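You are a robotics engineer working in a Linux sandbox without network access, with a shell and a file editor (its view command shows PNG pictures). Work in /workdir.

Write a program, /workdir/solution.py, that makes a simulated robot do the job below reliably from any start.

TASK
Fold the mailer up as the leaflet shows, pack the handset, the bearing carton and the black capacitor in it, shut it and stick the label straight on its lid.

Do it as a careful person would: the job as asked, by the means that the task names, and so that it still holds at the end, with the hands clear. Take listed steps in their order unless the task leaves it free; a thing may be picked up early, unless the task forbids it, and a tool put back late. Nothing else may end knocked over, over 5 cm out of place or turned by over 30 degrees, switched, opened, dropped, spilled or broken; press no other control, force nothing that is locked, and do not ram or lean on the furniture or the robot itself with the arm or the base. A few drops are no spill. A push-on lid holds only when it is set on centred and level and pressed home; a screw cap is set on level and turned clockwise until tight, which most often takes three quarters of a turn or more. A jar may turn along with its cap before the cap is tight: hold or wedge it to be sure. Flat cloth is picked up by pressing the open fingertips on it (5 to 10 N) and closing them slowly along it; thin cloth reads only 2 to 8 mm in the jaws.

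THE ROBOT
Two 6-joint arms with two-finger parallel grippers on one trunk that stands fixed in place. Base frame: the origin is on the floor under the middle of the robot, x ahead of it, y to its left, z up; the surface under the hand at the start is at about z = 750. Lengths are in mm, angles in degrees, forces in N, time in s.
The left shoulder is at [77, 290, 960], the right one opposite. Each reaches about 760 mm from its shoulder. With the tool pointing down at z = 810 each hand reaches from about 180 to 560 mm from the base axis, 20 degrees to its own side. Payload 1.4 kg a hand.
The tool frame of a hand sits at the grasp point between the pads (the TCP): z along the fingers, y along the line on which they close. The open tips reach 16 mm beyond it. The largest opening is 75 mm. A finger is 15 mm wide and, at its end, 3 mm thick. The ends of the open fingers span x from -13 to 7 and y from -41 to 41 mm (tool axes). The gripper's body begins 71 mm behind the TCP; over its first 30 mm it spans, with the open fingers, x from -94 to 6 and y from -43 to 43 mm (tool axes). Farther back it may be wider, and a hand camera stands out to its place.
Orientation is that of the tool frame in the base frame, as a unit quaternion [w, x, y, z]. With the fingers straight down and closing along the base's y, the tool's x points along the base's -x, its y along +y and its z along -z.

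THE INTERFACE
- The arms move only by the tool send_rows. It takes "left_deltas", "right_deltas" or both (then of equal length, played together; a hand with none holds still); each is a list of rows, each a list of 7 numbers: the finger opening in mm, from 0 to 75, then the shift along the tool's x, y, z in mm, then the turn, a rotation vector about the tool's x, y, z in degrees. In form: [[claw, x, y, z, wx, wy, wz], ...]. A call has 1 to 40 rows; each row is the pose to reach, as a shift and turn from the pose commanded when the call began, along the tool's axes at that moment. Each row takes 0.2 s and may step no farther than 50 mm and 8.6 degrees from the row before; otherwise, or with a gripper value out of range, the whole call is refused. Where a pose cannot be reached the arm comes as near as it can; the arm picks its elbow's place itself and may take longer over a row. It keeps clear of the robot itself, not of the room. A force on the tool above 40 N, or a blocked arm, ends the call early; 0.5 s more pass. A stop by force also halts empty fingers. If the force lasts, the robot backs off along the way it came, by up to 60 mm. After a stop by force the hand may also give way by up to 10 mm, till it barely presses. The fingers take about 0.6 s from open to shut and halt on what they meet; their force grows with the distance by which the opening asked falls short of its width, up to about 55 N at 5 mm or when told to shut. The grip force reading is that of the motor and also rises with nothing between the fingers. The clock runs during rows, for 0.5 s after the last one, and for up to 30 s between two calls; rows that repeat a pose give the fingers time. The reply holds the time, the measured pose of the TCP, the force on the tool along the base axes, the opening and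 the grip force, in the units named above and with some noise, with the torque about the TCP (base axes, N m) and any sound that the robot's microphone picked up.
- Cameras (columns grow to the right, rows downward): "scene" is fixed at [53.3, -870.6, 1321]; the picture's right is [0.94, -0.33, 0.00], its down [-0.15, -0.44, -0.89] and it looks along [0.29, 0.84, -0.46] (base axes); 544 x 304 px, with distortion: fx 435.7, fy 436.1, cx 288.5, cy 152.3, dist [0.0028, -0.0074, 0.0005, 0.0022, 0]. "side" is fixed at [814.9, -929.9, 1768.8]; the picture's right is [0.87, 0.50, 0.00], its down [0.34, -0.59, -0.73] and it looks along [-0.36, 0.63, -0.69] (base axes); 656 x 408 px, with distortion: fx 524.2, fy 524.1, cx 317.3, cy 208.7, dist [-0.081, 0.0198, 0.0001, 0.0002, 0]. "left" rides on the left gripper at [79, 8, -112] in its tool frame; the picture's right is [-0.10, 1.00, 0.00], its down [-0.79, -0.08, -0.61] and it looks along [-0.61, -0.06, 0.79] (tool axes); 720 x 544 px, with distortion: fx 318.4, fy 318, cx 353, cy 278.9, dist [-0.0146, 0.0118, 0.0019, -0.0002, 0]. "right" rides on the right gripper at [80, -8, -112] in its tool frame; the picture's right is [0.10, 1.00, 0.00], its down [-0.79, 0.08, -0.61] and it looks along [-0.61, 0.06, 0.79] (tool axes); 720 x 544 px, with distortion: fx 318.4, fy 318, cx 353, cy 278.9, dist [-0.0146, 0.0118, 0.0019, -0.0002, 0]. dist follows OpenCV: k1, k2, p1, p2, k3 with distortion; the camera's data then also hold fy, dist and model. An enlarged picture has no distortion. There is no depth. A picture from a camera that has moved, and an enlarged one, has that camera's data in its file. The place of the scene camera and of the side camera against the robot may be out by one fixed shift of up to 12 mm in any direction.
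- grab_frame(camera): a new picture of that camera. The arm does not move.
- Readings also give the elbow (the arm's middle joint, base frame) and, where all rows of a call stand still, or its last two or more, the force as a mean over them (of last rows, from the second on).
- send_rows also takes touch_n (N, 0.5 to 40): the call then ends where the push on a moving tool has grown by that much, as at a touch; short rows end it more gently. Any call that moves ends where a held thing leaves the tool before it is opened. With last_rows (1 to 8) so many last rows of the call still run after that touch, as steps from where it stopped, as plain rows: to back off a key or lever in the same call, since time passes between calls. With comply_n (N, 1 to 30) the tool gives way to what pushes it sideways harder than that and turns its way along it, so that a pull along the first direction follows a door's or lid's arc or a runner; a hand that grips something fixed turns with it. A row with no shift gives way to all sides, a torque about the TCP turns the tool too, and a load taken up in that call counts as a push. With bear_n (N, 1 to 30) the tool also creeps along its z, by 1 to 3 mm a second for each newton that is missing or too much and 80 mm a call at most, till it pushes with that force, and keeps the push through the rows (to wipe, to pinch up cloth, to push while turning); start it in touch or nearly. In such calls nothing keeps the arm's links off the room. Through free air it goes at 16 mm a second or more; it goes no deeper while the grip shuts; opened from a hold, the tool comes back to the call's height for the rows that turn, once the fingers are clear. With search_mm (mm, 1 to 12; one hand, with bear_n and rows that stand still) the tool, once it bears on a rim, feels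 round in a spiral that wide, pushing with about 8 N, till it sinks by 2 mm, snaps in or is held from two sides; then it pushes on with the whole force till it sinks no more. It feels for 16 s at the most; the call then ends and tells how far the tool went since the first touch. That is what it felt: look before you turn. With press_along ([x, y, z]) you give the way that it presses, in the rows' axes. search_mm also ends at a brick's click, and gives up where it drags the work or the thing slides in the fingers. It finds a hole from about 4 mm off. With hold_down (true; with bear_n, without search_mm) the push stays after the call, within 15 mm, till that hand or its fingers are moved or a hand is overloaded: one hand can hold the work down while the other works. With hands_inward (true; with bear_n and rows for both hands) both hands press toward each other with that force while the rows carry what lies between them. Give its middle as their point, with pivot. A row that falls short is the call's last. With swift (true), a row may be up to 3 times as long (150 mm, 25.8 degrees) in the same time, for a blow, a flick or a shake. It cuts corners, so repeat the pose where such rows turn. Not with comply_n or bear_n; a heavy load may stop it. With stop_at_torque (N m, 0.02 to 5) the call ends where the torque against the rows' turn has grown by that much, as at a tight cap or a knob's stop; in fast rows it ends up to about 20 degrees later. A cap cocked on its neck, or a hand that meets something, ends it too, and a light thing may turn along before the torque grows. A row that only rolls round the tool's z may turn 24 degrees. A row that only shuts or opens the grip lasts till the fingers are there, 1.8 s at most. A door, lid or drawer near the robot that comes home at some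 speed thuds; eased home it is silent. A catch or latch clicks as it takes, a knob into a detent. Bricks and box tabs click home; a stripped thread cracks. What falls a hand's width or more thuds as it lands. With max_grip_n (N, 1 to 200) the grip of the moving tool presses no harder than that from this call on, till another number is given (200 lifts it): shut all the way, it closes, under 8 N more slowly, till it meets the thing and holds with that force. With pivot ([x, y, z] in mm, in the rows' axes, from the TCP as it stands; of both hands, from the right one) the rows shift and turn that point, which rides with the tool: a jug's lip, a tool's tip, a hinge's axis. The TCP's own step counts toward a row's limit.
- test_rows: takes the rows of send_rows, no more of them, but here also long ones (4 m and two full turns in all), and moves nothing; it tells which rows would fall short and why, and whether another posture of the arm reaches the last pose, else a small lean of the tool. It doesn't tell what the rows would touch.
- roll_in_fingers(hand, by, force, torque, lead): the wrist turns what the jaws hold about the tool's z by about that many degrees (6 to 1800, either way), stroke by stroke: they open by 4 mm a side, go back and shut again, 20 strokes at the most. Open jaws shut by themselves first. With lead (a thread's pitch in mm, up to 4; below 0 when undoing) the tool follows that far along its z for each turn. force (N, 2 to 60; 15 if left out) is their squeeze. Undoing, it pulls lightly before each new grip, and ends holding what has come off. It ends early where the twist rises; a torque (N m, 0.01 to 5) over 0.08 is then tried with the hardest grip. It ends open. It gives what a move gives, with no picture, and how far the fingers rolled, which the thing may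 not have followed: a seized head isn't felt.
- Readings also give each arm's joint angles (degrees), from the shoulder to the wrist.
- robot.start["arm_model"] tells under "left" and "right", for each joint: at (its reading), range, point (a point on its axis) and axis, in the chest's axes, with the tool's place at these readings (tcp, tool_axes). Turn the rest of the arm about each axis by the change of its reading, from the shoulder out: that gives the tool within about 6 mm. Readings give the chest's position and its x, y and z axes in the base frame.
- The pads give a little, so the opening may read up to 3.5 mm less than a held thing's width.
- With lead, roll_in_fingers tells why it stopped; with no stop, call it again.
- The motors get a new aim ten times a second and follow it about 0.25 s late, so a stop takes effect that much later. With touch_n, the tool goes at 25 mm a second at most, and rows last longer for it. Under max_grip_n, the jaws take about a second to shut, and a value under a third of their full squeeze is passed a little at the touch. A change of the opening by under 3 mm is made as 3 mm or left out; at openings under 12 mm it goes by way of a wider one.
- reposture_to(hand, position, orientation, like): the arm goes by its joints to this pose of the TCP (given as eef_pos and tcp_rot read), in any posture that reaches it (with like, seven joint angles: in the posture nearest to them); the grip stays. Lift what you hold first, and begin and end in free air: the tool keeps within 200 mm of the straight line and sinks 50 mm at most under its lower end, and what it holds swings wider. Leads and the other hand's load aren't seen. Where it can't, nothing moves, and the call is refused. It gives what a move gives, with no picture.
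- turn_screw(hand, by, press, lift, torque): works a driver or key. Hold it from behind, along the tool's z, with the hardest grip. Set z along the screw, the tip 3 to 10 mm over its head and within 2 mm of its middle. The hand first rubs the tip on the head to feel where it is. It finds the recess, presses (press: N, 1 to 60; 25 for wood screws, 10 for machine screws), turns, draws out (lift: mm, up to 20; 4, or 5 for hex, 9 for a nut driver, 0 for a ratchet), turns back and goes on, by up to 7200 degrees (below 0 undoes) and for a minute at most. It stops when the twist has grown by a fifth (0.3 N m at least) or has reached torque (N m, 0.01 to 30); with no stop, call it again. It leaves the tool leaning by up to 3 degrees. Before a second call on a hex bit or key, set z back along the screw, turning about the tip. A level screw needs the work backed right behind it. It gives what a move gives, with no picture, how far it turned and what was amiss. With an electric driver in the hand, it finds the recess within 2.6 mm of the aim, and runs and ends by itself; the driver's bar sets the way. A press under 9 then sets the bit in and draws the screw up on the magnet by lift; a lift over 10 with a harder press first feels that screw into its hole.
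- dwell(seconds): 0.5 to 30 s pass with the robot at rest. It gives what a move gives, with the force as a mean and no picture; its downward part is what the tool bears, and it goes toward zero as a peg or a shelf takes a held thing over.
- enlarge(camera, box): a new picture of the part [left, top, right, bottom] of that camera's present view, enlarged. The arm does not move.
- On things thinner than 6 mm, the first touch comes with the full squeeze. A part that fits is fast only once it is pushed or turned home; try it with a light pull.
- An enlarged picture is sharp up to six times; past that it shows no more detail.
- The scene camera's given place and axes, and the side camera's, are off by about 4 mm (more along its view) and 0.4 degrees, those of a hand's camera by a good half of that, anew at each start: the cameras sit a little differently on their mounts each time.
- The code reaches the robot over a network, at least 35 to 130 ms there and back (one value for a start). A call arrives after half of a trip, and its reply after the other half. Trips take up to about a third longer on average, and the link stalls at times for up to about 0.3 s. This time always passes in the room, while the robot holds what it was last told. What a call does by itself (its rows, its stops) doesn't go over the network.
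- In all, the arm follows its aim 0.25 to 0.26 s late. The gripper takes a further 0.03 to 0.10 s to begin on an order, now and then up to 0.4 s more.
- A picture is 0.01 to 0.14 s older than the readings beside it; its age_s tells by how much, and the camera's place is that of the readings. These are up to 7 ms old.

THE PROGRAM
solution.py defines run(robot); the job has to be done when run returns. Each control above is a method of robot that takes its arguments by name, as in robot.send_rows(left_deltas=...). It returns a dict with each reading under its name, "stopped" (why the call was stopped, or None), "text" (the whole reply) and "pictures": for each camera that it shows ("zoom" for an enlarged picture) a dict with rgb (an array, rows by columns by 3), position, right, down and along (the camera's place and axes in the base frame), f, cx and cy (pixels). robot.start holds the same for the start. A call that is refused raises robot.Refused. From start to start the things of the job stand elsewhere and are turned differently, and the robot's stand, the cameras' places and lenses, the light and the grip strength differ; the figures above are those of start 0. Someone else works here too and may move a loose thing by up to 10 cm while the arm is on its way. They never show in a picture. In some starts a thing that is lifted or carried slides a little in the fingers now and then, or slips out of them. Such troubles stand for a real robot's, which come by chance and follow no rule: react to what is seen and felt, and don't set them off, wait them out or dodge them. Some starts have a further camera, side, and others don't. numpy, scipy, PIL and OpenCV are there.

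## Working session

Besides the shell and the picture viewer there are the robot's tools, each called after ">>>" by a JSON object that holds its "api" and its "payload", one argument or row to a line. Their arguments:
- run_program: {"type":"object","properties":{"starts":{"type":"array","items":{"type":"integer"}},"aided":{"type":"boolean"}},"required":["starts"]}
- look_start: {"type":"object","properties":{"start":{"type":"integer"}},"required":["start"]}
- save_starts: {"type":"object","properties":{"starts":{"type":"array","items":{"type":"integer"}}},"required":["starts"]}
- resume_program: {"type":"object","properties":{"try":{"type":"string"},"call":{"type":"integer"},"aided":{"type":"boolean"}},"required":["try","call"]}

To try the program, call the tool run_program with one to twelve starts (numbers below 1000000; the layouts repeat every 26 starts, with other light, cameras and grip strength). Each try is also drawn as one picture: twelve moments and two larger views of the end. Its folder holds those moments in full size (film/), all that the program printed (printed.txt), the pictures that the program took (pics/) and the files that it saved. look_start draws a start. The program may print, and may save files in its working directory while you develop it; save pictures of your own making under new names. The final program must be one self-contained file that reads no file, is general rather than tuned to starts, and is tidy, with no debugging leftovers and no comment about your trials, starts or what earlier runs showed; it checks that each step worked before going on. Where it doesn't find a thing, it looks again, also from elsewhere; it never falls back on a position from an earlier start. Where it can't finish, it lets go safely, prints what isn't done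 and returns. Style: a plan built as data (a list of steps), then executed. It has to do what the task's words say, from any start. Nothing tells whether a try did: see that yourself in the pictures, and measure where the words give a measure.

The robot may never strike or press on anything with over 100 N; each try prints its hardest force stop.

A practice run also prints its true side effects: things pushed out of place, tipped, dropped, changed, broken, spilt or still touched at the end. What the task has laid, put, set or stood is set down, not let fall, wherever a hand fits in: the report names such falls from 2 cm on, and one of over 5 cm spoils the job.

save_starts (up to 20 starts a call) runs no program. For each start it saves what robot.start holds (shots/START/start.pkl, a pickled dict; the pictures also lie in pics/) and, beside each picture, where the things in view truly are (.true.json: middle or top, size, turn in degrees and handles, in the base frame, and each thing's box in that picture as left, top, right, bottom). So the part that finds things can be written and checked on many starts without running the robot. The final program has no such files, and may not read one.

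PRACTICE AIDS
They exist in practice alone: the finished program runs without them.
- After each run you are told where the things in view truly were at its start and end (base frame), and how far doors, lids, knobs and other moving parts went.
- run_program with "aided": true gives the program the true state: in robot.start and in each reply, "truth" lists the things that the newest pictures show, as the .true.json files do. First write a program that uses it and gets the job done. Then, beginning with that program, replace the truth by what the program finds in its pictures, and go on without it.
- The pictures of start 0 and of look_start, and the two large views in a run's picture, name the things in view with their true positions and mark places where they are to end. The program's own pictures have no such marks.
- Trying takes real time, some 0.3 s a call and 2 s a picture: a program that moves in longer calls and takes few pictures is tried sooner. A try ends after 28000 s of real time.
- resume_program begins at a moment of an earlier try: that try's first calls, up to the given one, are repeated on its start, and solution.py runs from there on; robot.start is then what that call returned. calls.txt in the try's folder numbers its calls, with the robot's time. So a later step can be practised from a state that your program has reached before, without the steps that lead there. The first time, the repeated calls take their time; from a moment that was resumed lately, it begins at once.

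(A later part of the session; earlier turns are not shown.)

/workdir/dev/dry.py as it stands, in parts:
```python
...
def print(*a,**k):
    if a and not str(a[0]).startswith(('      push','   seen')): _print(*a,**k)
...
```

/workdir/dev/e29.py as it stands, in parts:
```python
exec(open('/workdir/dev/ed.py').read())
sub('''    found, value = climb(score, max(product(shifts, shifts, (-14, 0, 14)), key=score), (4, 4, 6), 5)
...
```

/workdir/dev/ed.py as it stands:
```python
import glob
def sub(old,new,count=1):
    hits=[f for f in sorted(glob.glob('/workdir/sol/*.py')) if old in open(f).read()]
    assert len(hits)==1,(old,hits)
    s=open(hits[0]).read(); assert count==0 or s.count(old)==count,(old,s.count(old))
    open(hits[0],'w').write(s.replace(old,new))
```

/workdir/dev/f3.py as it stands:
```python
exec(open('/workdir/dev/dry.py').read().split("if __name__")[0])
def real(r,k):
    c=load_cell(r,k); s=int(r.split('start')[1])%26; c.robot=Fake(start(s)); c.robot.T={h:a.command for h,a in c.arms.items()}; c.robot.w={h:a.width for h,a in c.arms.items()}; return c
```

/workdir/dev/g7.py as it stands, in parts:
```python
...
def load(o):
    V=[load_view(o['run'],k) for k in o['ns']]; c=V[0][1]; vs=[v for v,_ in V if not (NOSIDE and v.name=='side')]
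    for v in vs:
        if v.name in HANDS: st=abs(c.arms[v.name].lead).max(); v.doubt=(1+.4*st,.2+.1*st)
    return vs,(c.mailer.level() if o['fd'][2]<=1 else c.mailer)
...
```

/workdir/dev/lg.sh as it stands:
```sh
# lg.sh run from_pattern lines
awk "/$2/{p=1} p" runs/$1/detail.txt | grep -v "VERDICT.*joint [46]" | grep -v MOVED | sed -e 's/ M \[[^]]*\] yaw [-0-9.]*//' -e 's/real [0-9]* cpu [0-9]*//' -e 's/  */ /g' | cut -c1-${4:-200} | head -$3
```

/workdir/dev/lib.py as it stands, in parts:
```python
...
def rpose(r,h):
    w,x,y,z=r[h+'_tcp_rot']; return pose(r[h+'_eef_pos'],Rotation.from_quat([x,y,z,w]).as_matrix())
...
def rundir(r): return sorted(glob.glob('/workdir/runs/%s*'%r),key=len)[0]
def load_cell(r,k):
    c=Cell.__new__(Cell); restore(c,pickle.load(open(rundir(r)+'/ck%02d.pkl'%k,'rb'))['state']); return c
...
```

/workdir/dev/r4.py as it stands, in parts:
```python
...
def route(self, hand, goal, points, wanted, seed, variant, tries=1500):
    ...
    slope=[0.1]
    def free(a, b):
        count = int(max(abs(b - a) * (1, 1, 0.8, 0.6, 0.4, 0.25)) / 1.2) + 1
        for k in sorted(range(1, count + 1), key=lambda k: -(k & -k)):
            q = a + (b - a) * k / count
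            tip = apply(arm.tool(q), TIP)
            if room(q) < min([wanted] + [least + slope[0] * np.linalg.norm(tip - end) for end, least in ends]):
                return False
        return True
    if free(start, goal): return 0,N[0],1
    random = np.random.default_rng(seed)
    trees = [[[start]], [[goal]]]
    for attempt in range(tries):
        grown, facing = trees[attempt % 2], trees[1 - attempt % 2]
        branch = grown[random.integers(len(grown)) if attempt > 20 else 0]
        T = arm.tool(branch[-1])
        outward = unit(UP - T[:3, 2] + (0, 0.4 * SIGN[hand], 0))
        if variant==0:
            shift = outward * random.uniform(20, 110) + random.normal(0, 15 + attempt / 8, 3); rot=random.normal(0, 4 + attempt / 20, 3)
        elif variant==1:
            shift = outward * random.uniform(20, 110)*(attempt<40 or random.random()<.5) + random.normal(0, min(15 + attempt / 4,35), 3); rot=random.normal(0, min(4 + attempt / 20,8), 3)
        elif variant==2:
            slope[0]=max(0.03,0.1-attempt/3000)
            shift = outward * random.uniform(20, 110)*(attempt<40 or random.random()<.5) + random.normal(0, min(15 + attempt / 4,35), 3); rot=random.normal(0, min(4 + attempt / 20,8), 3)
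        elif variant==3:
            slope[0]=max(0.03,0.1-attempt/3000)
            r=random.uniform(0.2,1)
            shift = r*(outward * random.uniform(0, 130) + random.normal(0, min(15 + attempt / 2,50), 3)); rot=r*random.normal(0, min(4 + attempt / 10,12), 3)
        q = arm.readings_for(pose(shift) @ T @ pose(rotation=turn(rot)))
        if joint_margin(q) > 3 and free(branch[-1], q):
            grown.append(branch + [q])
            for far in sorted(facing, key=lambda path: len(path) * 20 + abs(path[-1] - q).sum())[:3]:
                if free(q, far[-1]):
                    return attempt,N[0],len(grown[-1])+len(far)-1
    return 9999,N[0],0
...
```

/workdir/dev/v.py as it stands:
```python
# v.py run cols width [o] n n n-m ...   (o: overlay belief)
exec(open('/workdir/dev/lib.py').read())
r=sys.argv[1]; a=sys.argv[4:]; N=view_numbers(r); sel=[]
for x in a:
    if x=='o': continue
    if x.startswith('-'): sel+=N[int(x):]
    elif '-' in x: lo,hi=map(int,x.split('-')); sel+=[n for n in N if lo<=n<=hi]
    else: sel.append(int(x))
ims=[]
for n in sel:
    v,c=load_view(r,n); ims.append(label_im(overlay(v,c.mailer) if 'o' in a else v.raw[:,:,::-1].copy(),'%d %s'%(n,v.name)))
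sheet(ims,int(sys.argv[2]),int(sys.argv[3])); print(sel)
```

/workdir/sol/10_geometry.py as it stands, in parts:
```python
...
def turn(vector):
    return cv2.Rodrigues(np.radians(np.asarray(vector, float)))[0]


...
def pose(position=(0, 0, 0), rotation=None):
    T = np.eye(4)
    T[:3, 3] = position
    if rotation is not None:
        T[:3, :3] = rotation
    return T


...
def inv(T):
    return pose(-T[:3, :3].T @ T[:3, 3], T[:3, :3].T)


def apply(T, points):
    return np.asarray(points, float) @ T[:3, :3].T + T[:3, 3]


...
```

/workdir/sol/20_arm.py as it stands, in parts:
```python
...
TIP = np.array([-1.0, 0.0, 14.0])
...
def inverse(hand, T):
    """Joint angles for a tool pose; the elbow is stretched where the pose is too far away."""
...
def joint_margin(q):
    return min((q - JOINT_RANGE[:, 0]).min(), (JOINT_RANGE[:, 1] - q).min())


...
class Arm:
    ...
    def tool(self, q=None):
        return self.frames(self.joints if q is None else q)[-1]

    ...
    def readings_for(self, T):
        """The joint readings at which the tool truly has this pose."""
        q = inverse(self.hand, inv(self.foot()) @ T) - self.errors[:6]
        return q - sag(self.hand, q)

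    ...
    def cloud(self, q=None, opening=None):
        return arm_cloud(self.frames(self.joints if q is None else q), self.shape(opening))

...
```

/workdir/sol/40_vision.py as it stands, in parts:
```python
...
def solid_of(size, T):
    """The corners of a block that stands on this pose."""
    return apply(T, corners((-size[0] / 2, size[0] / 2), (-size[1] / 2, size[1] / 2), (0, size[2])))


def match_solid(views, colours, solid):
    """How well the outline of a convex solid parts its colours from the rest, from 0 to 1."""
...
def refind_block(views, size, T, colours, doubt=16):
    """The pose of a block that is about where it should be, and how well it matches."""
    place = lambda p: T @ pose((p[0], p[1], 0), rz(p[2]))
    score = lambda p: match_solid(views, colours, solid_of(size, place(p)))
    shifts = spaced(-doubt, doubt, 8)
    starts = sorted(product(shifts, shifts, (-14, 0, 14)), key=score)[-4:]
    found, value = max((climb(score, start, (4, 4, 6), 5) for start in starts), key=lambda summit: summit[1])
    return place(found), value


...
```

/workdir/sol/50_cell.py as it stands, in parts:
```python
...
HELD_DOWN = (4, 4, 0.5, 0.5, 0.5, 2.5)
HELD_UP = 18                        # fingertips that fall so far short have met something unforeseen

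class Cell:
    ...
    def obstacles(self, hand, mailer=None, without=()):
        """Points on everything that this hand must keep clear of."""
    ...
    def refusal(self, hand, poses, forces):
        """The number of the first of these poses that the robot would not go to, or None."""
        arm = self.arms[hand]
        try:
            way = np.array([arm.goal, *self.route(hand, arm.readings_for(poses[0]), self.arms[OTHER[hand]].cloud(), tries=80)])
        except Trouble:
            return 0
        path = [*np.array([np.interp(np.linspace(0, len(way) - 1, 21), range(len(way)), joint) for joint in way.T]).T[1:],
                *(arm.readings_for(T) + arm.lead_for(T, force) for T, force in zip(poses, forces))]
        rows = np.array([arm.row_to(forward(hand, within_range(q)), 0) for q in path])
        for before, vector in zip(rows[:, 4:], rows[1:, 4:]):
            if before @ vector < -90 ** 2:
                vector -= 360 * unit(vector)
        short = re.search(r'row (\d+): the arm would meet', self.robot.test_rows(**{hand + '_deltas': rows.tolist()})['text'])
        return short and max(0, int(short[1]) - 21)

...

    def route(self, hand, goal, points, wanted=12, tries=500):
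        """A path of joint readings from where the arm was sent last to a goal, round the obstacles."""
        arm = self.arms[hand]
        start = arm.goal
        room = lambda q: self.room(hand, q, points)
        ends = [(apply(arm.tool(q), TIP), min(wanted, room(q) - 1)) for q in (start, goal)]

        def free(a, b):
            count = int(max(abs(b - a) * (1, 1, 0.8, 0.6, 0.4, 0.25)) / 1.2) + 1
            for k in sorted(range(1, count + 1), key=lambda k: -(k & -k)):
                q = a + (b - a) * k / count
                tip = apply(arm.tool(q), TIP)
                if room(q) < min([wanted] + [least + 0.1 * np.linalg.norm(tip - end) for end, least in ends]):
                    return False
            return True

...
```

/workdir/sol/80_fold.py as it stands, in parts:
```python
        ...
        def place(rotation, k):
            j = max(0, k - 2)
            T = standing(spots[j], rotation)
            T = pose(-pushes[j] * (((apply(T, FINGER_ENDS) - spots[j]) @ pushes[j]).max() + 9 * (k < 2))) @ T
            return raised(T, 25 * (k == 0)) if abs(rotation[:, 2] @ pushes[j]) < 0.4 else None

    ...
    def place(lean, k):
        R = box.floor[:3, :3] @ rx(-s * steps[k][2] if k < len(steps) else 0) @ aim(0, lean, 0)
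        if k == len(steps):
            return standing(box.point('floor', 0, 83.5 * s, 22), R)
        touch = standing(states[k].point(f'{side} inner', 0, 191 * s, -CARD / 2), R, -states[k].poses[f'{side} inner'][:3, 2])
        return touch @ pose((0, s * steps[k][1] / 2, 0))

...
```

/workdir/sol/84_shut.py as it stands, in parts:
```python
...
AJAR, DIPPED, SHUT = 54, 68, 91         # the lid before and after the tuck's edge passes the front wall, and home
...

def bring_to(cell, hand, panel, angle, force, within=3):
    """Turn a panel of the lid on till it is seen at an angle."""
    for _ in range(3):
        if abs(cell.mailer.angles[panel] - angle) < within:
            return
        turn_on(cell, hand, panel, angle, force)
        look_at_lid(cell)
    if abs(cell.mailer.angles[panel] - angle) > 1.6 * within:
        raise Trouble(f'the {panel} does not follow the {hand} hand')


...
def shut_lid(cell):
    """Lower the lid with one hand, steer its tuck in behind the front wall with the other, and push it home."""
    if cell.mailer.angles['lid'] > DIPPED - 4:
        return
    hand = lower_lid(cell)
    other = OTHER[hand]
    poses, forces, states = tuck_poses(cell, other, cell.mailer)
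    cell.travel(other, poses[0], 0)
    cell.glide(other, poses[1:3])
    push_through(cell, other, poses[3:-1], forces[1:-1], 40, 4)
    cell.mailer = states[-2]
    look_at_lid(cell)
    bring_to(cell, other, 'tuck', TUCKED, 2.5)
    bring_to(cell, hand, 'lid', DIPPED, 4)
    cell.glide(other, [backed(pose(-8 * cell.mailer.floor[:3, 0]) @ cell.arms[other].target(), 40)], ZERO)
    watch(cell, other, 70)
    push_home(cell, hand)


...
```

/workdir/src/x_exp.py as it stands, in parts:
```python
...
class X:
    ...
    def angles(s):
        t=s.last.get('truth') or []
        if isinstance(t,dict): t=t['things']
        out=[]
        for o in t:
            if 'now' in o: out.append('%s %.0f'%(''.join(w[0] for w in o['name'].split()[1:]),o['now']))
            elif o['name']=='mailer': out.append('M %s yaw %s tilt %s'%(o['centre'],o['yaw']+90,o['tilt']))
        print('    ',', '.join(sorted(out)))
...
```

```bash
cd /workdir; export OMP_NUM_THREADS=1; python3 - <<'EOF'
s=open('/workdir/dev/r4.py').read()
s=s.replace("        q = arm.readings_for(pose(shift)","""        elif variant==4:
            r=random.uniform(0.2,1)
            shift = r*(outward * random.uniform(0, 130) + random.normal(0, min(15 + attempt / 2,50), 3)); rot=r*random.normal(0, min(4 + attempt / 10,12), 3)
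        elif variant==5:
            slope[0]=0.1/(1+attempt/150)
            r=random.uniform(0.2,1); sp=min(4+attempt/10,12)
            shift = r*(outward * random.uniform(20, 150) + random.normal(0, 4*sp, 3)); rot=r*random.normal(0, sp, 3)
        q = arm.readings_for(pose(shift)""")
open('/workdir/dev/r4.py','w').write(s)
EOF
python3 dev/r4.py 4 5; python3 dev/h5.py v | tail -n +10
```

```text
('082_start11', 39) 4 attempts [252, 40, 12, 17, 13, 133] rooms 447 len [2, 2, 2, 2, 2, 4]
('082_start11', 39) 5 attempts [40, 86, 144, 146, 138, 168] rooms 613 len [2, 2, 2, 2, 4, 4]
('082_start22', 36) 4 attempts [78, 70, 56, 88, 90, 66] rooms 875 len [4, 6, 5, 5, 5, 6]
('082_start22', 36) 5 attempts [30, 71, 44, 64, 24, 66] rooms 584 len [6, 6, 5, 8, 4, 6]
('082_start29', 39) 4 attempts [37, 59, 37, 29, 37, 34] rooms 343 len [3, 4, 4, 3, 5, 4]
('082_start29', 39) 5 attempts [47, 39, 35, 45, 53, 35] rooms 361 len [6, 4, 4, 3, 4, 5]
('082_start33', 39) 4 attempts [366, 114, 149, 436, 387, 168] rooms 1308 len [4, 3, 6, 3, 7, 3]
('082_start33', 39) 5 attempts [168, 98, 132, 187, 96, 64] rooms 595 len [4, 2, 4, 6, 4, 2]
('081_start11', 39) 4 attempts [81, 37, 83, 211, 322, 43] rooms 790 len [4, 5, 5, 8, 9, 6]
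('081_start11', 39) 5 attempts [27, 169, 83, 175, 77, 97] rooms 680 len [4, 4, 5, 4, 2, 6]
('082_start12', 33) 4 attempts [129, 71, 41, 190, 114, 135] rooms 752 len [3, 4, 3, 5, 5, 4]
('082_start12', 33) 5 attempts [129, 65, 89, 121, 109, 193] rooms 771 len [7, 3, 5, 6, 4, 3]
('082_start49', 36) 4 attempts [24, 71, 56, 88, 31, 66] rooms 793 len [4, 6, 4, 6, 5, 6]
('082_start49', 36) 5 attempts [34, 53, 44, 15, 24, 46] rooms 601 len [5, 6, 5, 3, 4, 5]
077_start17 903 black capacitor False [-6.69, 2.01, 0.46, 0.98, 0.0]
080_start2 113 black capacitor False [-7.82, 0.04, -0.18, 0.89, 0.0]
081_start21 721 black capacitor False [-8.04, -0.48, -0.87, 0.99, 0.37]
081_start21 773 handset False [6.61, -1.91, 0.01, 0.98, 0.0]
081_start21 782 handset False [7.5, -1.46, 1.42, 0.98, 0.09]
081_start21 788 handset False [7.37, -2.45, 1.04, 0.96, 0.24]
081_start21 791 handset False [6.65, -1.94, 0.56, 0.99, 0.58]
081_start21 794 handset False [6.9, -1.87, 1.29, 0.98, 0.02]
081_start21 797 handset False [6.76, -2.53, 0.33, 0.98, 0.01]
081_start21 811 handset False [-3.13, -6.11, 8.83, 0.43, 0.0]
081_start21 828 handset False [7.31, -2.06, 0.39, 0.99, 0.0]
081_start21 831 handset False [8.35, -1.59, 1.33, 0.98, 0.09]
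081_start21 837 handset False [7.16, -1.43, 1.43, 0.98, 0.01]
081_start21 843 handset False [7.97, -1.95, 0.97, 0.97, 0.09]
081_start21 846 handset False [8.97, -2.92, 0.17, 0.98, 0.36]
081_start5 780 handset False [20.35, 1.64, -0.38, 0.73, 0.13]
```

```bash
cd /workdir; export OMP_NUM_THREADS=1; cat > dev/e30.py <<'EOF'
exec(open('/workdir/dev/ed.py').read())
sub('''    score = lambda p: match_solid(views, colours, solid_of(size, place(p)))
''','''    score = lambda p: match_solid(views, colours, solid_of(size, place(p))) - (p[0] ** 2 + p[1] ** 2) / 4000
''')
sub('''    def route(self, hand, goal, points, wanted=12, tries=500):
        """A path of joint readings from where the arm was sent last to a goal, round the obstacles."""
''','''    def route(self, hand, goal, points, wanted=12, tries=700):
        """A path of joint readings from where the arm was sent last to a goal, round the obstacles.

        From the little room that there may be at either end, it must widen at a rate.
        """
''')
sub('''        def free(a, b):
''','''        def free(a, b, rate):
''')
sub('''[least + 0.1 * np.linalg.norm(tip - end)''','''[least + rate * np.linalg.norm(tip - end)''')
sub('''        if free(start, goal):
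            return [goal]
        random = np.random.default_rng(0)
''','''        if free(start, goal, 0.1):
            return [goal]
''')
sub('''            branch = grown[random.integers(len(grown)) if attempt > 20 else 0]
''','''            branch = grown[RANDOM.integers(len(grown)) if attempt > 20 else 0]
            rate, spread, stride = max(0.025, 15 / (150 + attempt)), min(4 + attempt / 10, 12), RANDOM.uniform(0.2, 1)
''')
sub('''            shift = outward * random.uniform(20, 110) + random.normal(0, 15 + attempt / 8, 3)
            q = arm.readings_for(pose(shift) @ T @ pose(rotation=turn(random.normal(0, 4 + attempt / 20, 3))))
            if joint_margin(q) > 3 and free(branch[-1], q):
''','''            shift = stride * (outward * RANDOM.uniform(20, 150) + RANDOM.normal(0, 4 * spread, 3))
            q = arm.readings_for(pose(shift) @ T @ pose(rotation=turn(stride * RANDOM.normal(0, spread, 3))))
            if joint_margin(q) > 3 and free(branch[-1], q, rate):
''')
sub('''                    if free(q, far[-1]):''','''                    if free(q, far[-1], rate):''')
sub('''.cloud(), tries=80)])''','''.cloud(), tries=120)])''')
sub('''HELD_UP = 18  ''','''RANDOM = np.random.default_rng(0)
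HELD_UP = 18  ''')
EOF
python3 dev/e30.py; python3 dev/h5.py v; bash dev/lg.sh 082_start22 "== 48 " 40 200
```

```text
handset          far  n 64 along 1.6/6.7 across 0.8/3.9 yaw 0.4/1.8 match min 0.50 p10 0.87 med 0.96 | neg p90 0.34 max 0.49
handset          near n 24 along 2.0/9.0 across 1.5/3.1 yaw 0.4/1.6 match min 0.63 p10 0.88 med 0.92 | neg p90 0.27 max 0.40
handset          box  n  7 along 0.6/1.1 across 1.2/2.2 yaw 0.3/1.0 match min 0.95 p10 0.96 med 0.97 | neg p90 0.33 max 0.36
bearing carton   far  n 66 along 1.1/5.0 across 1.0/3.3 yaw 0.5/1.7 match min 0.84 p10 0.91 med 0.97 | neg p90 0.14 max 0.34
bearing carton   near n 18 along 1.4/3.4 across 1.4/2.9 yaw 0.6/5.8 match min 0.78 p10 0.91 med 0.98 | neg p90 0.21 max 0.24
bearing carton   box  n 22 along 0.6/2.3 across 0.8/2.4 yaw 0.6/2.1 match min 0.78 p10 0.89 med 0.92 | neg p90 0.21 max 0.31
black capacitor  far  n 35 along 3.3/7.8 across 1.3/4.7 yaw 0.5/4.4 match min 0.75 p10 0.80 med 0.89 | neg p90 0.26 max 0.36
black capacitor  near n 12 along 1.3/8.0 across 1.0/2.5 yaw 0.8/3.4 match min 0.73 p10 0.76 med 0.95 | neg p90 0.08 max 0.24
black capacitor  box  n 22 along 1.3/3.4 across 1.2/2.5 yaw 1.7/5.4 match min 0.63 p10 0.66 med 0.75 | neg p90 0.21 max 0.44
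077_start17 903 black capacitor False [-6.69, 2.01, 0.46, 0.98, 0.0]
080_start2 113 black capacitor False [-7.82, 0.04, -0.18, 0.88, 0.0]
081_start21 721 black capacitor False [-8.04, -0.48, -1.12, 0.98, 0.08]
081_start21 782 handset False [7.0, -1.52, 1.42, 0.92, 0.06]
081_start21 788 handset False [6.13, -2.34, 1.16, 0.92, 0.09]
081_start21 791 handset False [6.65, -1.94, 0.56, 0.99, 0.38]
081_start21 797 handset False [6.76, -2.53, 0.33, 0.96, 0.0]
081_start21 828 handset False [6.57, -1.96, 0.76, 0.93, 0.0]
081_start21 831 handset False [7.11, -1.42, 1.58, 0.97, 0.05]
081_start21 837 handset False [7.16, -1.43, 1.43, 0.96, 0.0]
081_start21 843 handset False [7.97, -1.95, 0.97, 0.97, -0.04]
081_start21 846 handset False [8.97, -2.92, 0.17, 0.97, 0.27]
== 48 release_lid right (call 961)
 [973 t851 ] (true [442.9 1.7 763. ] -1 tilt 0) front 89/? back 89/? lid 8/? tuck 63/65 LW 93/91 RW 91/89
== 49 shut_lid (call 973)
FAILED Trouble('the lid does not follow the left hand') ['shut_lid:2567', 'bring_to:2532']
 [1058 ] l tip(m) [ 0.7 12.4 83.9] miss [ 3. -1.6 4.4] F [-3.6 1. 0. ] w 0.0
 [1058 ] r tip(m) [-52.6 -7.9 87.6] miss [-1.2 2.1 -0.3] F [-1.6 -0.5 0.9] w 0.0
 [1062 t901 fail] (true [449.8 0.7 763. ] 3 tilt 0) front 90/90 back 89/90 lid 75/74 tuck 107/101 LW 93/91 RW 91/89
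Trying to shut the lid: the lid does not follow the left hand
 [1086 t915 recovered] (true [450.8 0.7 763. ] 3 tilt 0) front 90/? back 89/? lid 76/? tuck 97/101 LW 93/91 RW 91/89
== 49 shut_lid (call 1086)
== 50 press_lid (call 1086)
 [1111 t936 ] (true [450.8 0.7 763. ] 3 tilt 0) front 90/? back 89/? lid 92/92 tuck 89/? LW 93/91 RW 91/89
== 51 peel_label (call 1111)
 [1134 ] r tip(m) [ 30.5 -339.1 96.7] miss [ 4.6 -2.4 3.1] F [ 3.3 -2.1 -1.2] w 0.2
 [1136 ] r tip(m) [ 30.8 -336.6 101.9] miss [ 6.4 -2.5 7. ] F [-1.3 -1.4 -1. ] w 0.2
 [1138 ] r tip(m) [ 30.9 -334.9 108.5] miss [ 8.5 -3.1 8.4] F [-3. -0.6 -1.7] w 0.2
 [1140 ] r tip(m) [ 39.4 -339.1 124.4] miss [2.3 0.8 1.3] F [-2.4 0.6 0.3] w 0.2
 [1142 ] r tip(m) [ 44.4 -339.6 134.2] miss [0.8 0.4 2.7] F [-2.2 1.8 -0.6] w 0.2
 [1144 ] r tip(m) [ 54.4 -336.3 169.9] miss [0.2 0.6 2.4] F [-1.2 0.5 -1.4] w 0.2
 [1147 t968 ] (true [450.8 0.7 763. ] 3 tilt 0) front 90/90 back 89/? lid 91/92 tuck 89/88 LW 93/91 RW 91/?
== 52 lay_label (call 1147)
 label [ 2.1 -3.9 -1.1] 0.5747675
 [1166 t981 ] (true [450.8 0.7 763. ] 3 tilt 0) front 90/90 back 89/91 lid 91/92 tuck 89/88 LW 93/? RW 91/89
 label [2. 1.9 0.1] 0.58268803
 [1173 t984 ] (true [450.8 0.7 763. ] 3 tilt 0) front 90/90 back 89/91 lid 91/92 tuck 89/88 LW 93/? RW 91/89
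 label [-2.9 0.4 0.1] 0.5659206
 [1180 t987 ] (true [450.8 0.7 763. ] 3 tilt 0) front 90/90 back 89/91 lid 91/91 tuck 89/88 LW 93/? RW 91/89
 label [ 1.8 1. -0.2] 0.57299113
 [1187 t990 ] (true [450.8 0.7 763. ] 3 tilt 0) front 90/90 back 89/91 lid 91/91 tuck 89/88 LW 93/? RW 91/89
 [1189 t992 ] (true [450.8 0.7 763. ] 3 tilt 0) front 90/90 back 89/91 lid 91/91 tuck 89/88 LW 93/? RW 91/89
== 53 stick_label (call 1189)
 [1196 ] l tip(m) [ 32.9 -18. 65.7] miss [ 1.2 -0.9 1.8] F [-1.9 2.3 9.2] w 0.0
 [1202 ] l tip(m) [33.2 14.3 65.5] miss [ 0.9 -0.1 1.7] F [-2.4 1.7 10.6] w 0.0
 [1208 ] l tip(m) [ 34. -50.6 66.3] miss [ 0.1 -1.3 1.4] F [-0.5 0.8 9.7] w 0.0
 [1214 ] l tip(m) [-1. 14.8 64.4] miss [ 2.1 -0.7 3. ] F [-3.8 2.9 8.9] w 0.0
 [1220 ] l tip(m) [ -1.1 -17.2 64.7] miss [ 2.2 -1.7 2.9] F [-2.5 3.1 9.2] w 0.0
 [1226 ] l tip(m) [ 5.4 -36.5 63.6] miss [ 1.8 -2.4 4.1] F [-3.5 3.3 12.9] w 0.0
 [1231 t1031 released] (true [450.8 0.7 763. ] 3 tilt 0) front 90/90 back 89/91 lid 91/92 tuck 89/88 LW 93/? RW 91/89
 [1233 t1033 ] (true [450.8 0.7 763. ] 3 tilt 0) front 90/90 back 89/91 lid 91/92 tuck 89/88 LW 93/? RW 91/89
== 54 smooth_label (call 1233)
```

```bash
cd /workdir; cat > dev/e31.py <<'EOF'
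exec(open('/workdir/dev/ed.py').read())
sub('''def bring_to(cell, hand, panel, angle, force, within=3):
    """Turn a panel of the lid on till it is seen at an angle."""
    for _ in range(3):
        if abs(cell.mailer.angles[panel] - angle) < within:
            return
''','''def bring_to(cell, hand, panel, angle, force, beyond=3):
    """Turn a panel of the lid on till it is seen at an angle, or at most so far beyond it."""
    for _ in range(3):
        if -3 < cell.mailer.angles[panel] - angle < beyond:
            return
''')
sub('''    if abs(cell.mailer.angles[panel] - angle) > 1.6 * within:
''','''    if not -5 < cell.mailer.angles[panel] - angle < beyond + 2:
''')
sub('''bring_to(cell, hand, 'lid', DIPPED, 4)''','''bring_to(cell, hand, 'lid', DIPPED, 4, SHUT - DIPPED)''')
EOF
python3 dev/e31.py; bash dev/lg.sh 082_start32 "== 41 " 42 220; bash dev/lg.sh 082_start29 "== 39 " 22 220
```

```text
== 41 look_at_box (call 812)
 [820 t769 ] (true [421.1 -0.4 763. ] 0 tilt 0) front 90/? back 89/? lid 4/3 LW 5/5
== 42 hold_lid left left wing (call 820)
 [841 t788 ] (true [421.1 -0.4 763. ] 0 tilt 0) front 90/? back 89/90 lid 6/5
== 43 fold_flap right tuck (call 841)
FAILED Trouble('the right hand is held up by something') ['fold_flap:2467', 'fold_over:1663', 'sweep:1641', 'push_through:1536']
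 [856 ] l tip(m) [ 50.2 67.2 105.8] miss [ 4.1 -0.8 5.9] F [-1.5 2.4 11.1] w 1.5
 [856 ] r tip(m) [ 28.3 -36.9 190.8] miss [-21.2 -1.1 1.2] F [5.7 0.6 3.7] w 0.0
 [860 t802 fail] (true [418.2 1.6 763. ] -3 tilt 0) front 90/? back 89/90 lid 6/8 tuck -0/16
Trying to fold the tuck and the right wing in: the right hand is held up by something
 [880 t814 recovered] (true [382.1 -3.8 763. ] -26 tilt 0) front 90/? back 89/? lid 8/4 tuck 0/3 LW 1/5 RW 3/0
== 41 look_at_box (call 880)
 [888 t820 ] (true [382.1 -3.8 763. ] -26 tilt 0) front 90/? back 92/? lid 4/? tuck 2/3 LW 5/5
== 42 hold_lid left left wing (call 888)
 [905 t833 ] (true [382.1 -3.8 763. ] -26 tilt 0) front 90/? back 90/91 lid 6/4 tuck 2/3 LW 5/0
== 43 fold_flap right tuck (call 905)
 [925 t850 pushed] (true [381.1 -2.8 763. ] -27 tilt 0) front 90/? back 90/91 lid 6/5 tuck 102/105 LW 5/1
 [925 ] r tip(m) [ 2.5 -37.8 164.7] miss [-1.7 0.5 1.2] F [ 2.2 -0.2 2.7] w 0.0
 [934 t860 swept] (true [381.1 -2.8 763. ] -27 tilt 0) front 90/? back 89/91 lid 8/5 tuck 60/61 LW 3/1
 [934 t860 ] (true [381.1 -2.8 763. ] -27 tilt 0) front 90/? back 89/91 lid 8/5 tuck 60/61 LW 3/1
== 44 fold_flap right right wing (call 934)
 [956 t879 pushed] (true [381.1 -3.8 763. ] -26 tilt 0) front 90/? back 89/? lid 8/5 tuck 60/61 LW 3/0 RW 156/152
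 [956 ] r tip(m) [ 30.9 -43. 120.3] miss [-1.2 1.1 0.7] F [-2.5 -1.2 1.3] w 0.0
 [965 t890 swept] (true [382.1 -3.8 763. ] -26 tilt 0) front 90/? back 90/91 lid 6/5 tuck 60/61 RW 88/?
 [965 t890 ] (true [382.1 -3.8 763. ] -26 tilt 0) front 90/? back 90/91 lid 6/5 tuck 60/61 RW 88/?
== 45 release_lid left (call 965)
 [977 t898 ] (true [382.1 -3.8 763. ] -26 tilt 0) front 90/? back 90/? lid 6/5 tuck 61/61 RW 87/88
== 46 hold_lid right tuck (call 977)
 [994 t914 ] (true [382.1 -3.8 763. ] -26 tilt 0) front 90/90 back 89/90 lid 7/5 tuck 61/62 RW 88/88
== 47 fold_flap left left wing (call 994)
 [1016 t933 pushed] (true [382.1 -3.8 763. ] -26 tilt 0) front 90/? back 89/90 lid 7/6 tuck 61/62 LW 156/157 RW 88/88
 [1016 ] l tip(m) [ 30.2 43. 122.5] miss [-1.4 0.5 -1.2] F [-2.7 1.9 -1.4] w 0.0
 [1025 t942 swept] (true [382.1 -3.8 763. ] -26 tilt 0) front 90/? back 89/90 lid 7/6 tuck 61/62 LW 95/92 RW 88/88
 [1025 t942 ] (true [382.1 -3.8 763. ] -26 tilt 0) front 90/? back 89/90 lid 7/6 tuck 61/62 LW 95/92 RW 88/88
== 48 release_lid right (call 1025)
 [1037 t951 ] (true [382.1 -3.8 763. ] -26 tilt 0) front 90/? back 89/? lid 7/? tuck 61/61 LW 93/92 RW 88/88
== 49 shut_lid (call 1037)
 [1126 t1022 ] (true [383.1 -4.8 763. ] -26 tilt 0) front 89/89 back 91/? lid 91/91 tuck 89/89 LW 93/92 RW 88/?
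== 50 press_lid (call 1126)
== 51 peel_label (call 1126)
 [1145 ] r tip(m) [ 126.8 -263.3 95.5] miss [ 2.2 -1.7 3.4] F [-1.7 -0.6 -2.7] w 0.2
 [1147 ] r tip(m) [ 125.6 -261.3 104.1] miss [ 4.5 -1.6 4. ] F [-2.1 0.5 -2.1] w 0.2
== 39 put_in handset (call 830)
 [851 t760 gripped] (true [421.7 25.8 763. ] -0 tilt 0) front 89/90 back 89/89 lid 8/8 LFE 90/90 LBE 86/90 LO 91/90 LT 90/88 LI 81/92 RFE 89/? RBE 90/? RO 90/? RT 90/? RI 95/?
 [851 ] l tip(m) [-76.4 290.3 8.2] miss [ 0. 0.5 -1.3] F [-1.7 0.1 -0.1] w 35.6
FAILED Trouble('the mailer is not where it should be') ['put_in:2407', 'transfer:2322', 'approach:1175', 'look:1229']
 [868 ] l tip(m) [-69.9 289.3 8.6] miss [-6.5 1.4 -4.6] F [0. 1.2 1.4] w 35.6
 [868 ] r tip(m) [ -96.1 -426.5 187.9] miss [3. 0.5 0.1] F [ 0. -0.6 1.2] w 30.2
 [872 t778 fail] (true [421.7 25.8 763. ] -0 tilt 0) front 89/90 back 89/89 lid 8/8 LFE 90/90 LBE 86/90 LO 91/90 LT 90/88 LI 81/92 RFE 89/? RBE 90/? RO 90/? RT 90/? RI 95/?
Trying to pack the handset: the mailer is not where it should be
 [894 t791 recovered] (true [421.7 25.8 763. ] -0 tilt 0) front 89/? back 89/? lid 8/8 LFE 90/90 LBE 86/? LO 91/? LT 90/88 LI 81/? RFE 89/90 RBE 90/? RO 90/90 RT 90/88 RI 95/92
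== 38 park right (call 894)
== 39 put_in handset (call 896)
 [917 t810 gripped] (true [421.7 25.8 763. ] -0 tilt 0) front 89/90 back 89/89 lid 8/8 LFE 90/90 LBE 86/90 LO 91/90 LT 90/88 LI 81/92 RFE 89/? RBE 90/? RO 90/? RT 90/? RI 95/?
 [917 ] l tip(m) [-83.7 289.1 5.6] miss [ 0.6 -0.5 1.2] F [-1. -0.8 -0.4] w 35.6
 [931 t824 set down] (true [421.7 25.8 763. ] -0 tilt 0) front 89/90 back 89/89 lid 8/?
 [931 ] l tip(m) [-9.2 3.9 7.9] miss [-0.6 1.2 -1.4] F [-1.4 -0.1 0.8] w 35.6
 seen [3. 4.5 0.8]
 [938 t833 ] (true [421.7 25.8 763. ] -0 tilt 0) front 89/90 back 89/89 lid 8/8
== 40 slide_over handset (call 938)
== 41 look_at_box (call 938)
 [946 t838 ] (true [421.7 25.8 763. ] -0 tilt 0) front 89/? back 90/? lid 8/?
== 42 hold_lid left left wing (call 946)
 [963 t850 ] (true [421.7 25.8 763. ] -0 tilt 0) front 89/? back 90/89 lid 5/5
```

```bash
cd /workdir; python3 dev/v.py 082_start32 3 640 o 838-860; grep -n "MOVED\|TEXT\|VERDICT\|REACH" runs/082_start32/detail.txt | awk '$3>835 && $3<885' | cut -c1-250; python3 - <<'EOF'
exec(open('/workdir/dev/lib.py').read())
L=pickle.load(open('/workdir/runs/082_start32/log.pkl','rb')); c=load_cell('082_start32',43); F=inv(c.mailer.floor)
for n,r in L:
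    if 838<=n<=875:
        s=''
        for h,a in c.arms.items():
            T=a.tool(inverse(h,rpose(r,h))); s+=' | %s %s z%s F%s w%.0f'%(h[0],apply(F,apply(T,TIP)).round(),(F[:3,:3]@T[:3,2]*10).round(),np.array(r[h+'_ft_force']).round(),r[h+'_gripper_width'])
        print(n,r['clock'],s)
EOF
```

```text
[838, 839, 840, 841, 857, 858, 859, 860]
188:   MOVED 864 mailer [427.  11. 763.] -> [409.   9. 763.] yaw -105.0 tilt 0
189:   MOVED 864 handset [421.  15. 772.] -> [405.  14. 772.] yaw -105.0 tilt 0
190:   MOVED 864 bearing carton [423. -35. 772.] -> [396. -36. 772.] yaw -9.0 tilt 0
191:   MOVED 872 mailer [409.   9. 763.] -> [392.   5. 763.] yaw -115.0 tilt 0
192:   MOVED 872 handset [404.  14. 772.] -> [388.  11. 772.] yaw -115.0 tilt 0
193:   MOVED 872 bearing carton [396. -35. 772.] -> [371. -37. 772.] yaw -19.0 tilt 0
844 795.1  | l [ 53.  68. 106.] z[ 1. -6. -8.] F[2. 1. 8.] w1 | r [ 60. -67. 245.] z[ 0.  7. -7.] F[ 0. -0.  1.] w0
846 796.8  | l [ 53.  67. 106.] z[ 1. -6. -8.] F[1. 1. 9.] w1 | r [ 51. -39. 214.] z[-0.  7. -7.] F[7. 0. 1.] w0
848 798.0  | l [ 52.  67. 106.] z[ 1. -6. -8.] F[ 0.  2. 10.] w1 | r [ 39. -38. 213.] z[ 0.  7. -7.] F[5. 1. 2.] w0
850 799.2  | l [ 52.  67. 106.] z[ 1. -6. -8.] F[-1.  0.  9.] w1 | r [ 32. -37. 210.] z[ 0.  7. -7.] F[-0.  0.  1.] w0
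852 800.3  | l [ 51.  67. 106.] z[ 1. -6. -8.] F[-3.  1. 11.] w2 | r [ 28. -36. 204.] z[ 0.  7. -7.] F[6. 1. 4.] w0
854 801.2  | l [ 51.  67. 106.] z[ 1. -6. -8.] F[-2.  2.  9.] w2 | r [ 28. -36. 201.] z[ 0.  7. -7.] F[5. 0. 3.] w0
856 802.4  | l [ 50.  67. 106.] z[ 1. -6. -8.] F[-2.  2. 11.] w2 | r [ 28. -37. 191.] z[ 1.  7. -7.] F[6. 1. 4.] w0
862 804.5  | l [ 49.  66. 108.] z[ 1. -6. -8.] F[-3.  1.  3.] w2 | r [ 25. -38. 189.] z[ 1.  7. -7.] F[ 3. -1.  3.] w0
864 806.2  | l [ 49.  66. 106.] z[ 1. -6. -8.] F[0. 0. 1.] w15 | r [  4. -43. 179.] z[-0.  7. -7.] F[ 2. -0.  2.] w0
866 808.4  | l [ 45. 112. 156.] z[ 1. -6. -8.] F[-0. -0. -1.] w15 | r [  4. -43. 178.] z[-0.  7. -7.] F[1. 0. 1.] w0
868 809.3  | l [ 45. 112. 156.] z[ 1. -6. -8.] F[ 0. -0. -0.] w15 | r [  4. -44. 176.] z[-0.  7. -7.] F[ 1. -0.  1.] w0
870 812.2  | l [-12. 133. 159.] z[ 0. -7. -7.] F[ 3.  1. -1.] w15 | r [  5. -44. 176.] z[-0.  7. -7.] F[-0. -1.  0.] w0
872 814.2  | l [-12. 133. 159.] z[ 0. -7. -7.] F[ 3.  0. -0.] w15 | r [-66. -98. 162.] z[ 4.  2. -9.] F[ 3.  1. -0.] w0
```

View /workdir/dev/m.png

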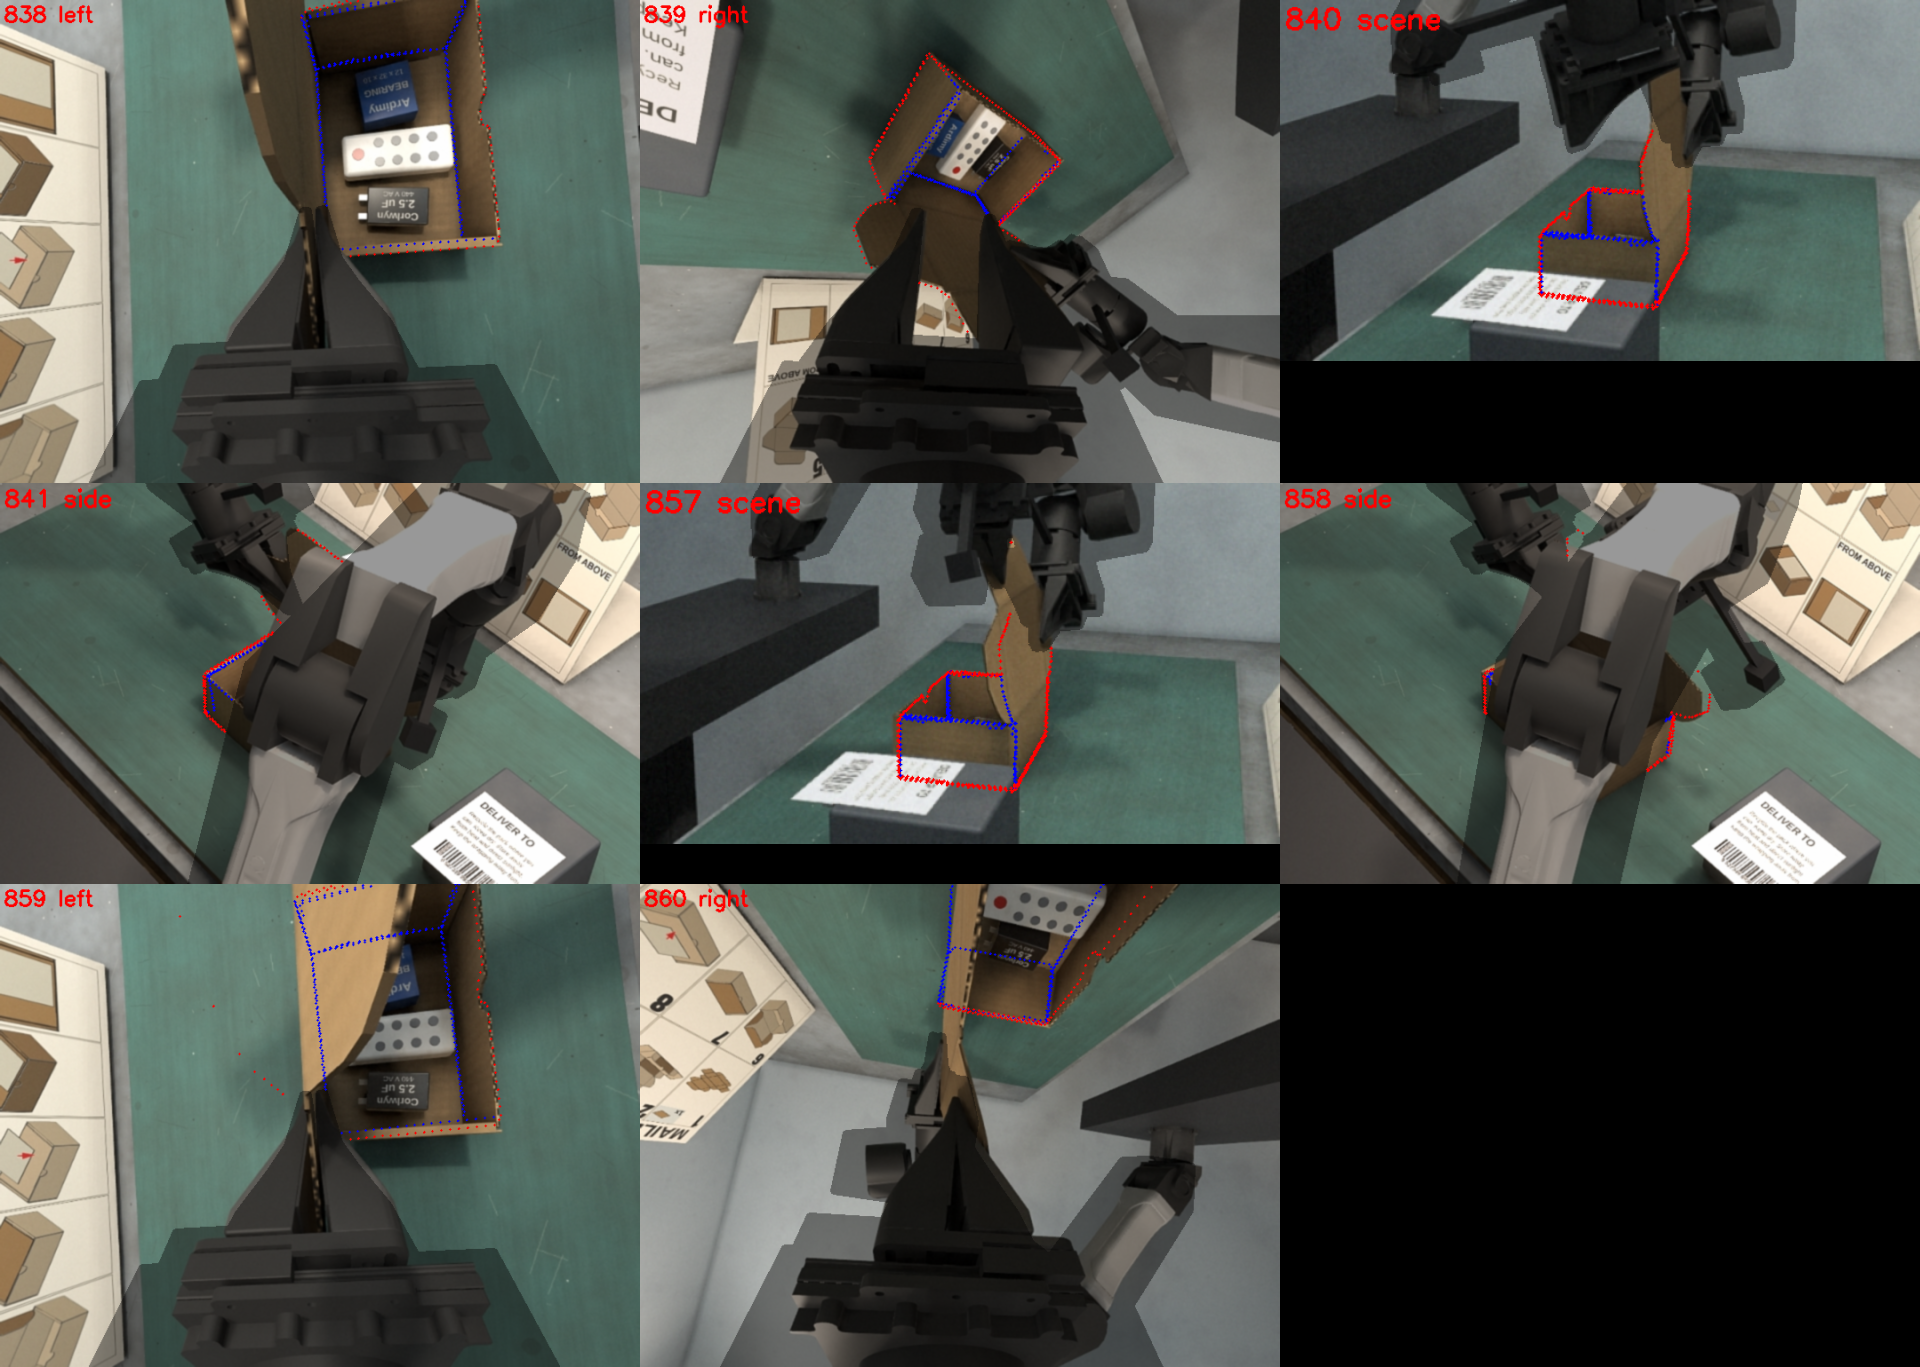

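```bash
cd /workdir; cat > dev/r5.py <<'EOF'
exec(open('/workdir/dev/lib.py').read())
import re
for r in sys.argv[2:]:
    k=int(sys.argv[1]); r=os.path.basename(rundir(r))
    L=pickle.load(open('/workdir/runs/%s/log.pkl'%r,'rb')); c=load_cell(r,k); F=inv(c.mailer.floor)
    txt=open('/workdir/runs/%s/detail.txt'%r).read()
    for n0 in map(int,re.findall(r'== %d .*call (\d+)'%k,txt)):
        print(r,n0,{k:round(c.mailer.angles[k]) for k in ('back','lid','tuck')})
        for n,x in L:
            if n0<n<=n0+20:
                a=c.arms['right']; T=a.tool(inverse('right',rpose(x,'right'))); print('  ',n,apply(F,apply(T,TIP)).round(),'z',(F[:3,:3]@T[:3,2]*10).round(),'y',(F[:3,:3]@T[:3,1]*10).round(),'F',np.array(x['right_ft_force']).round(),'FL',np.array(x['left_ft_force']).round())
EOF
python3 dev/r5.py 43 082_start32 082_start29 082_start33 082_start10
```

```text
082_start32 841 {'back': 89, 'lid': 6, 'tuck': 0}
   844 [ 60. -67. 245.] z [ 0.  7. -7.] y [-10.   0.  -0.] F [ 0. -0.  1.] FL [2. 1. 8.]
   846 [ 51. -39. 214.] z [-0.  7. -7.] y [-10.  -0.   0.] F [7. 0. 1.] FL [1. 1. 9.]
   848 [ 39. -38. 213.] z [ 0.  7. -7.] y [-10.   0.  -0.] F [5. 1. 2.] FL [ 0.  2. 10.]
   850 [ 32. -37. 210.] z [ 0.  7. -7.] y [-10.   0.  -0.] F [-0.  0.  1.] FL [-1.  0.  9.]
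   852 [ 28. -36. 204.] z [ 0.  7. -7.] y [-10.   0.  -0.] F [6. 1. 4.] FL [-3.  1. 11.]
   854 [ 28. -36. 201.] z [ 0.  7. -7.] y [-10.   0.  -0.] F [5. 0. 3.] FL [-2.  2.  9.]
   856 [ 28. -37. 191.] z [ 1.  7. -7.] y [-10.   0.  -1.] F [6. 1. 4.] FL [-2.  2. 11.]
082_start32 905 {'back': 89, 'lid': 6, 'tuck': 0}
   908 [ -4. -96. 236.] z [-1.  8. -5.] y [-10.  -1.   0.] F [-2. -0.  1.] FL [ 0. -0.  6.]
   910 [-13. -59. 214.] z [-0.  8. -5.] y [-10.  -1.   0.] F [-0.  1. -0.] FL [0. 1. 6.]
   912 [-24. -52. 210.] z [-0.  8. -5.] y [-10.  -1.  -0.] F [ 5. -1.  2.] FL [-0.  1.  6.]
   914 [-29. -48. 207.] z [-0.  8. -5.] y [-10.  -1.  -0.] F [ 3. -3.  2.] FL [4. 0. 7.]
   916 [-31. -47. 205.] z [-0.  8. -5.] y [-10.  -1.  -0.] F [ 4. -2.  2.] FL [1. 0. 8.]
   918 [-37. -41. 191.] z [-0.  8. -6.] y [-10.  -1.  -0.] F [ 3. -1.  4.] FL [1. 2. 8.]
   920 [-53. -41. 169.] z [-0.  8. -6.] y [-10.  -1.   0.] F [-2. -0.  2.] FL [1. 1. 7.]
   922 [-56. -40. 170.] z [-1.  8. -6.] y [-10.  -1.   0.] F [2. 0. 2.] FL [1. 1. 8.]
   924 [-53. -40. 163.] z [-0.  8. -5.] y [-10.  -1.  -0.] F [ 2. -0.  3.] FL [2. 0. 7.]
082_start29 963 {'back': 90, 'lid': 5, 'tuck': -1}
   966 [ 61. -66. 247.] z [ 0.  7. -7.] y [9. 4. 4.] F [2. 0. 0.] FL [-3. -0. 10.]
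   968 [ 52. -38. 211.] z [-0.  7. -7.] y [9. 4. 3.] F [ 7.  0. -0.] FL [-2.  1.  8.]
   970 [ 40. -38. 212.] z [ 0.  7. -7.] y [9. 4. 4.] F [5. 0. 0.] FL [-2.  1. 10.]
   972 [ 30. -38. 209.] z [ 0.  7. -7.] y [9. 3. 4.] F [ 5. -0.  3.] FL [-3.  2. 10.]
   974 [ 19. -38. 200.] z [ 0.  7. -7.] y [9. 3. 4.] F [6. 2. 3.] FL [-2.  2.  9.]
   976 [ 13. -38. 191.] z [ 0.  7. -7.] y [9. 4. 4.] F [4. 0. 3.] FL [-2.  1. 10.]
   978 [  7. -39. 175.] z [ 0.  7. -7.] y [9. 4. 4.] F [ 4. -1.  2.] FL [-2.  1.  9.]
   980 [  4. -40. 161.] z [ 0.  7. -7.] y [9. 4. 3.] F [-1.  0.  3.] FL [-2.  2.  8.]
   982 [  2. -41. 160.] z [-0.  7. -7.] y [9. 4. 3.] F [1. 0. 1.] FL [-2. -0.  8.]
082_start33 953 {'back': 89, 'lid': 7, 'tuck': 0}
   956 [ 58. -69. 250.] z [ 0.  7. -7.] y [9. 3. 4.] F [-2. -0. -0.] FL [-2. -0.  9.]
   958 [ 50. -41. 216.] z [ 0.  7. -7.] y [9. 3. 4.] F [6. 0. 0.] FL [-2.  0. 10.]
   960 [ 37. -41. 213.] z [ 0.  7. -7.] y [9. 3. 4.] F [-1. -1. -1.] FL [-4.  2. 10.]
   962 [ 27. -40. 210.] z [ 0.  7. -7.] y [9. 3. 4.] F [7. 1. 2.] FL [-4.  2.  9.]
   964 [ 16. -40. 201.] z [ 0.  7. -7.] y [9. 3. 4.] F [ 6. -0.  2.] FL [-3.  0.  9.]
   966 [  8. -40. 188.] z [ 0.  7. -7.] y [9. 3. 4.] F [5. 0. 3.] FL [-3.  1.  9.]
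   968 [  5. -41. 176.] z [ 0.  7. -7.] y [9. 3. 4.] F [0. 0. 3.] FL [-3.  1.  9.]
   970 [  2. -42. 162.] z [ 0.  7. -7.] y [9. 3. 4.] F [-0. -0.  3.] FL [-1.  1.  9.]
   972 [  1. -42. 161.] z [ 0.  7. -7.] y [9. 3. 3.] F [-3. -1.  2.] FL [-3.  2.  8.]
082_start10 880 {'back': 89, 'lid': 7, 'tuck': -1}
   883 [ 58. -67. 245.] z [ 0.  7. -7.] y [9. 4. 4.] F [-5.  0. -2.] FL [-3.  1.  9.]
   885 [ 49. -39. 213.] z [-0.  7. -7.] y [9. 4. 3.] F [4. 0. 1.] FL [-2.  1. 10.]
   887 [ 39. -39. 212.] z [ 0.  7. -7.] y [9. 4. 4.] F [ 5. -0.  2.] FL [-2.  2. 10.]
   889 [ 28. -39. 208.] z [ 0.  7. -7.] y [9. 4. 4.] F [ 6. -0.  2.] FL [-3.  3. 11.]
   891 [ 16. -38. 200.] z [ 0.  7. -7.] y [9. 4. 4.] F [ 2. -1.  3.] FL [-4.  2. 10.]
   893 [  8. -38. 187.] z [ 0.  7. -7.] y [9. 4. 4.] F [ 5. -0.  2.] FL [-2.  1.  8.]
   895 [  6. -39. 176.] z [ 0.  7. -7.] y [9. 4. 4.] F [ 3. -1.  2.] FL [-3.  2. 10.]
   897 [  2. -40. 161.] z [ 0.  7. -7.] y [9. 4. 3.] F [-1. -1.  3.] FL [-1.  2.  8.]
   899 [  1. -39. 161.] z [ 0.  7. -7.] y [9. 4. 3.] F [-2.  0.  2.] FL [-1.  1.  9.]
```

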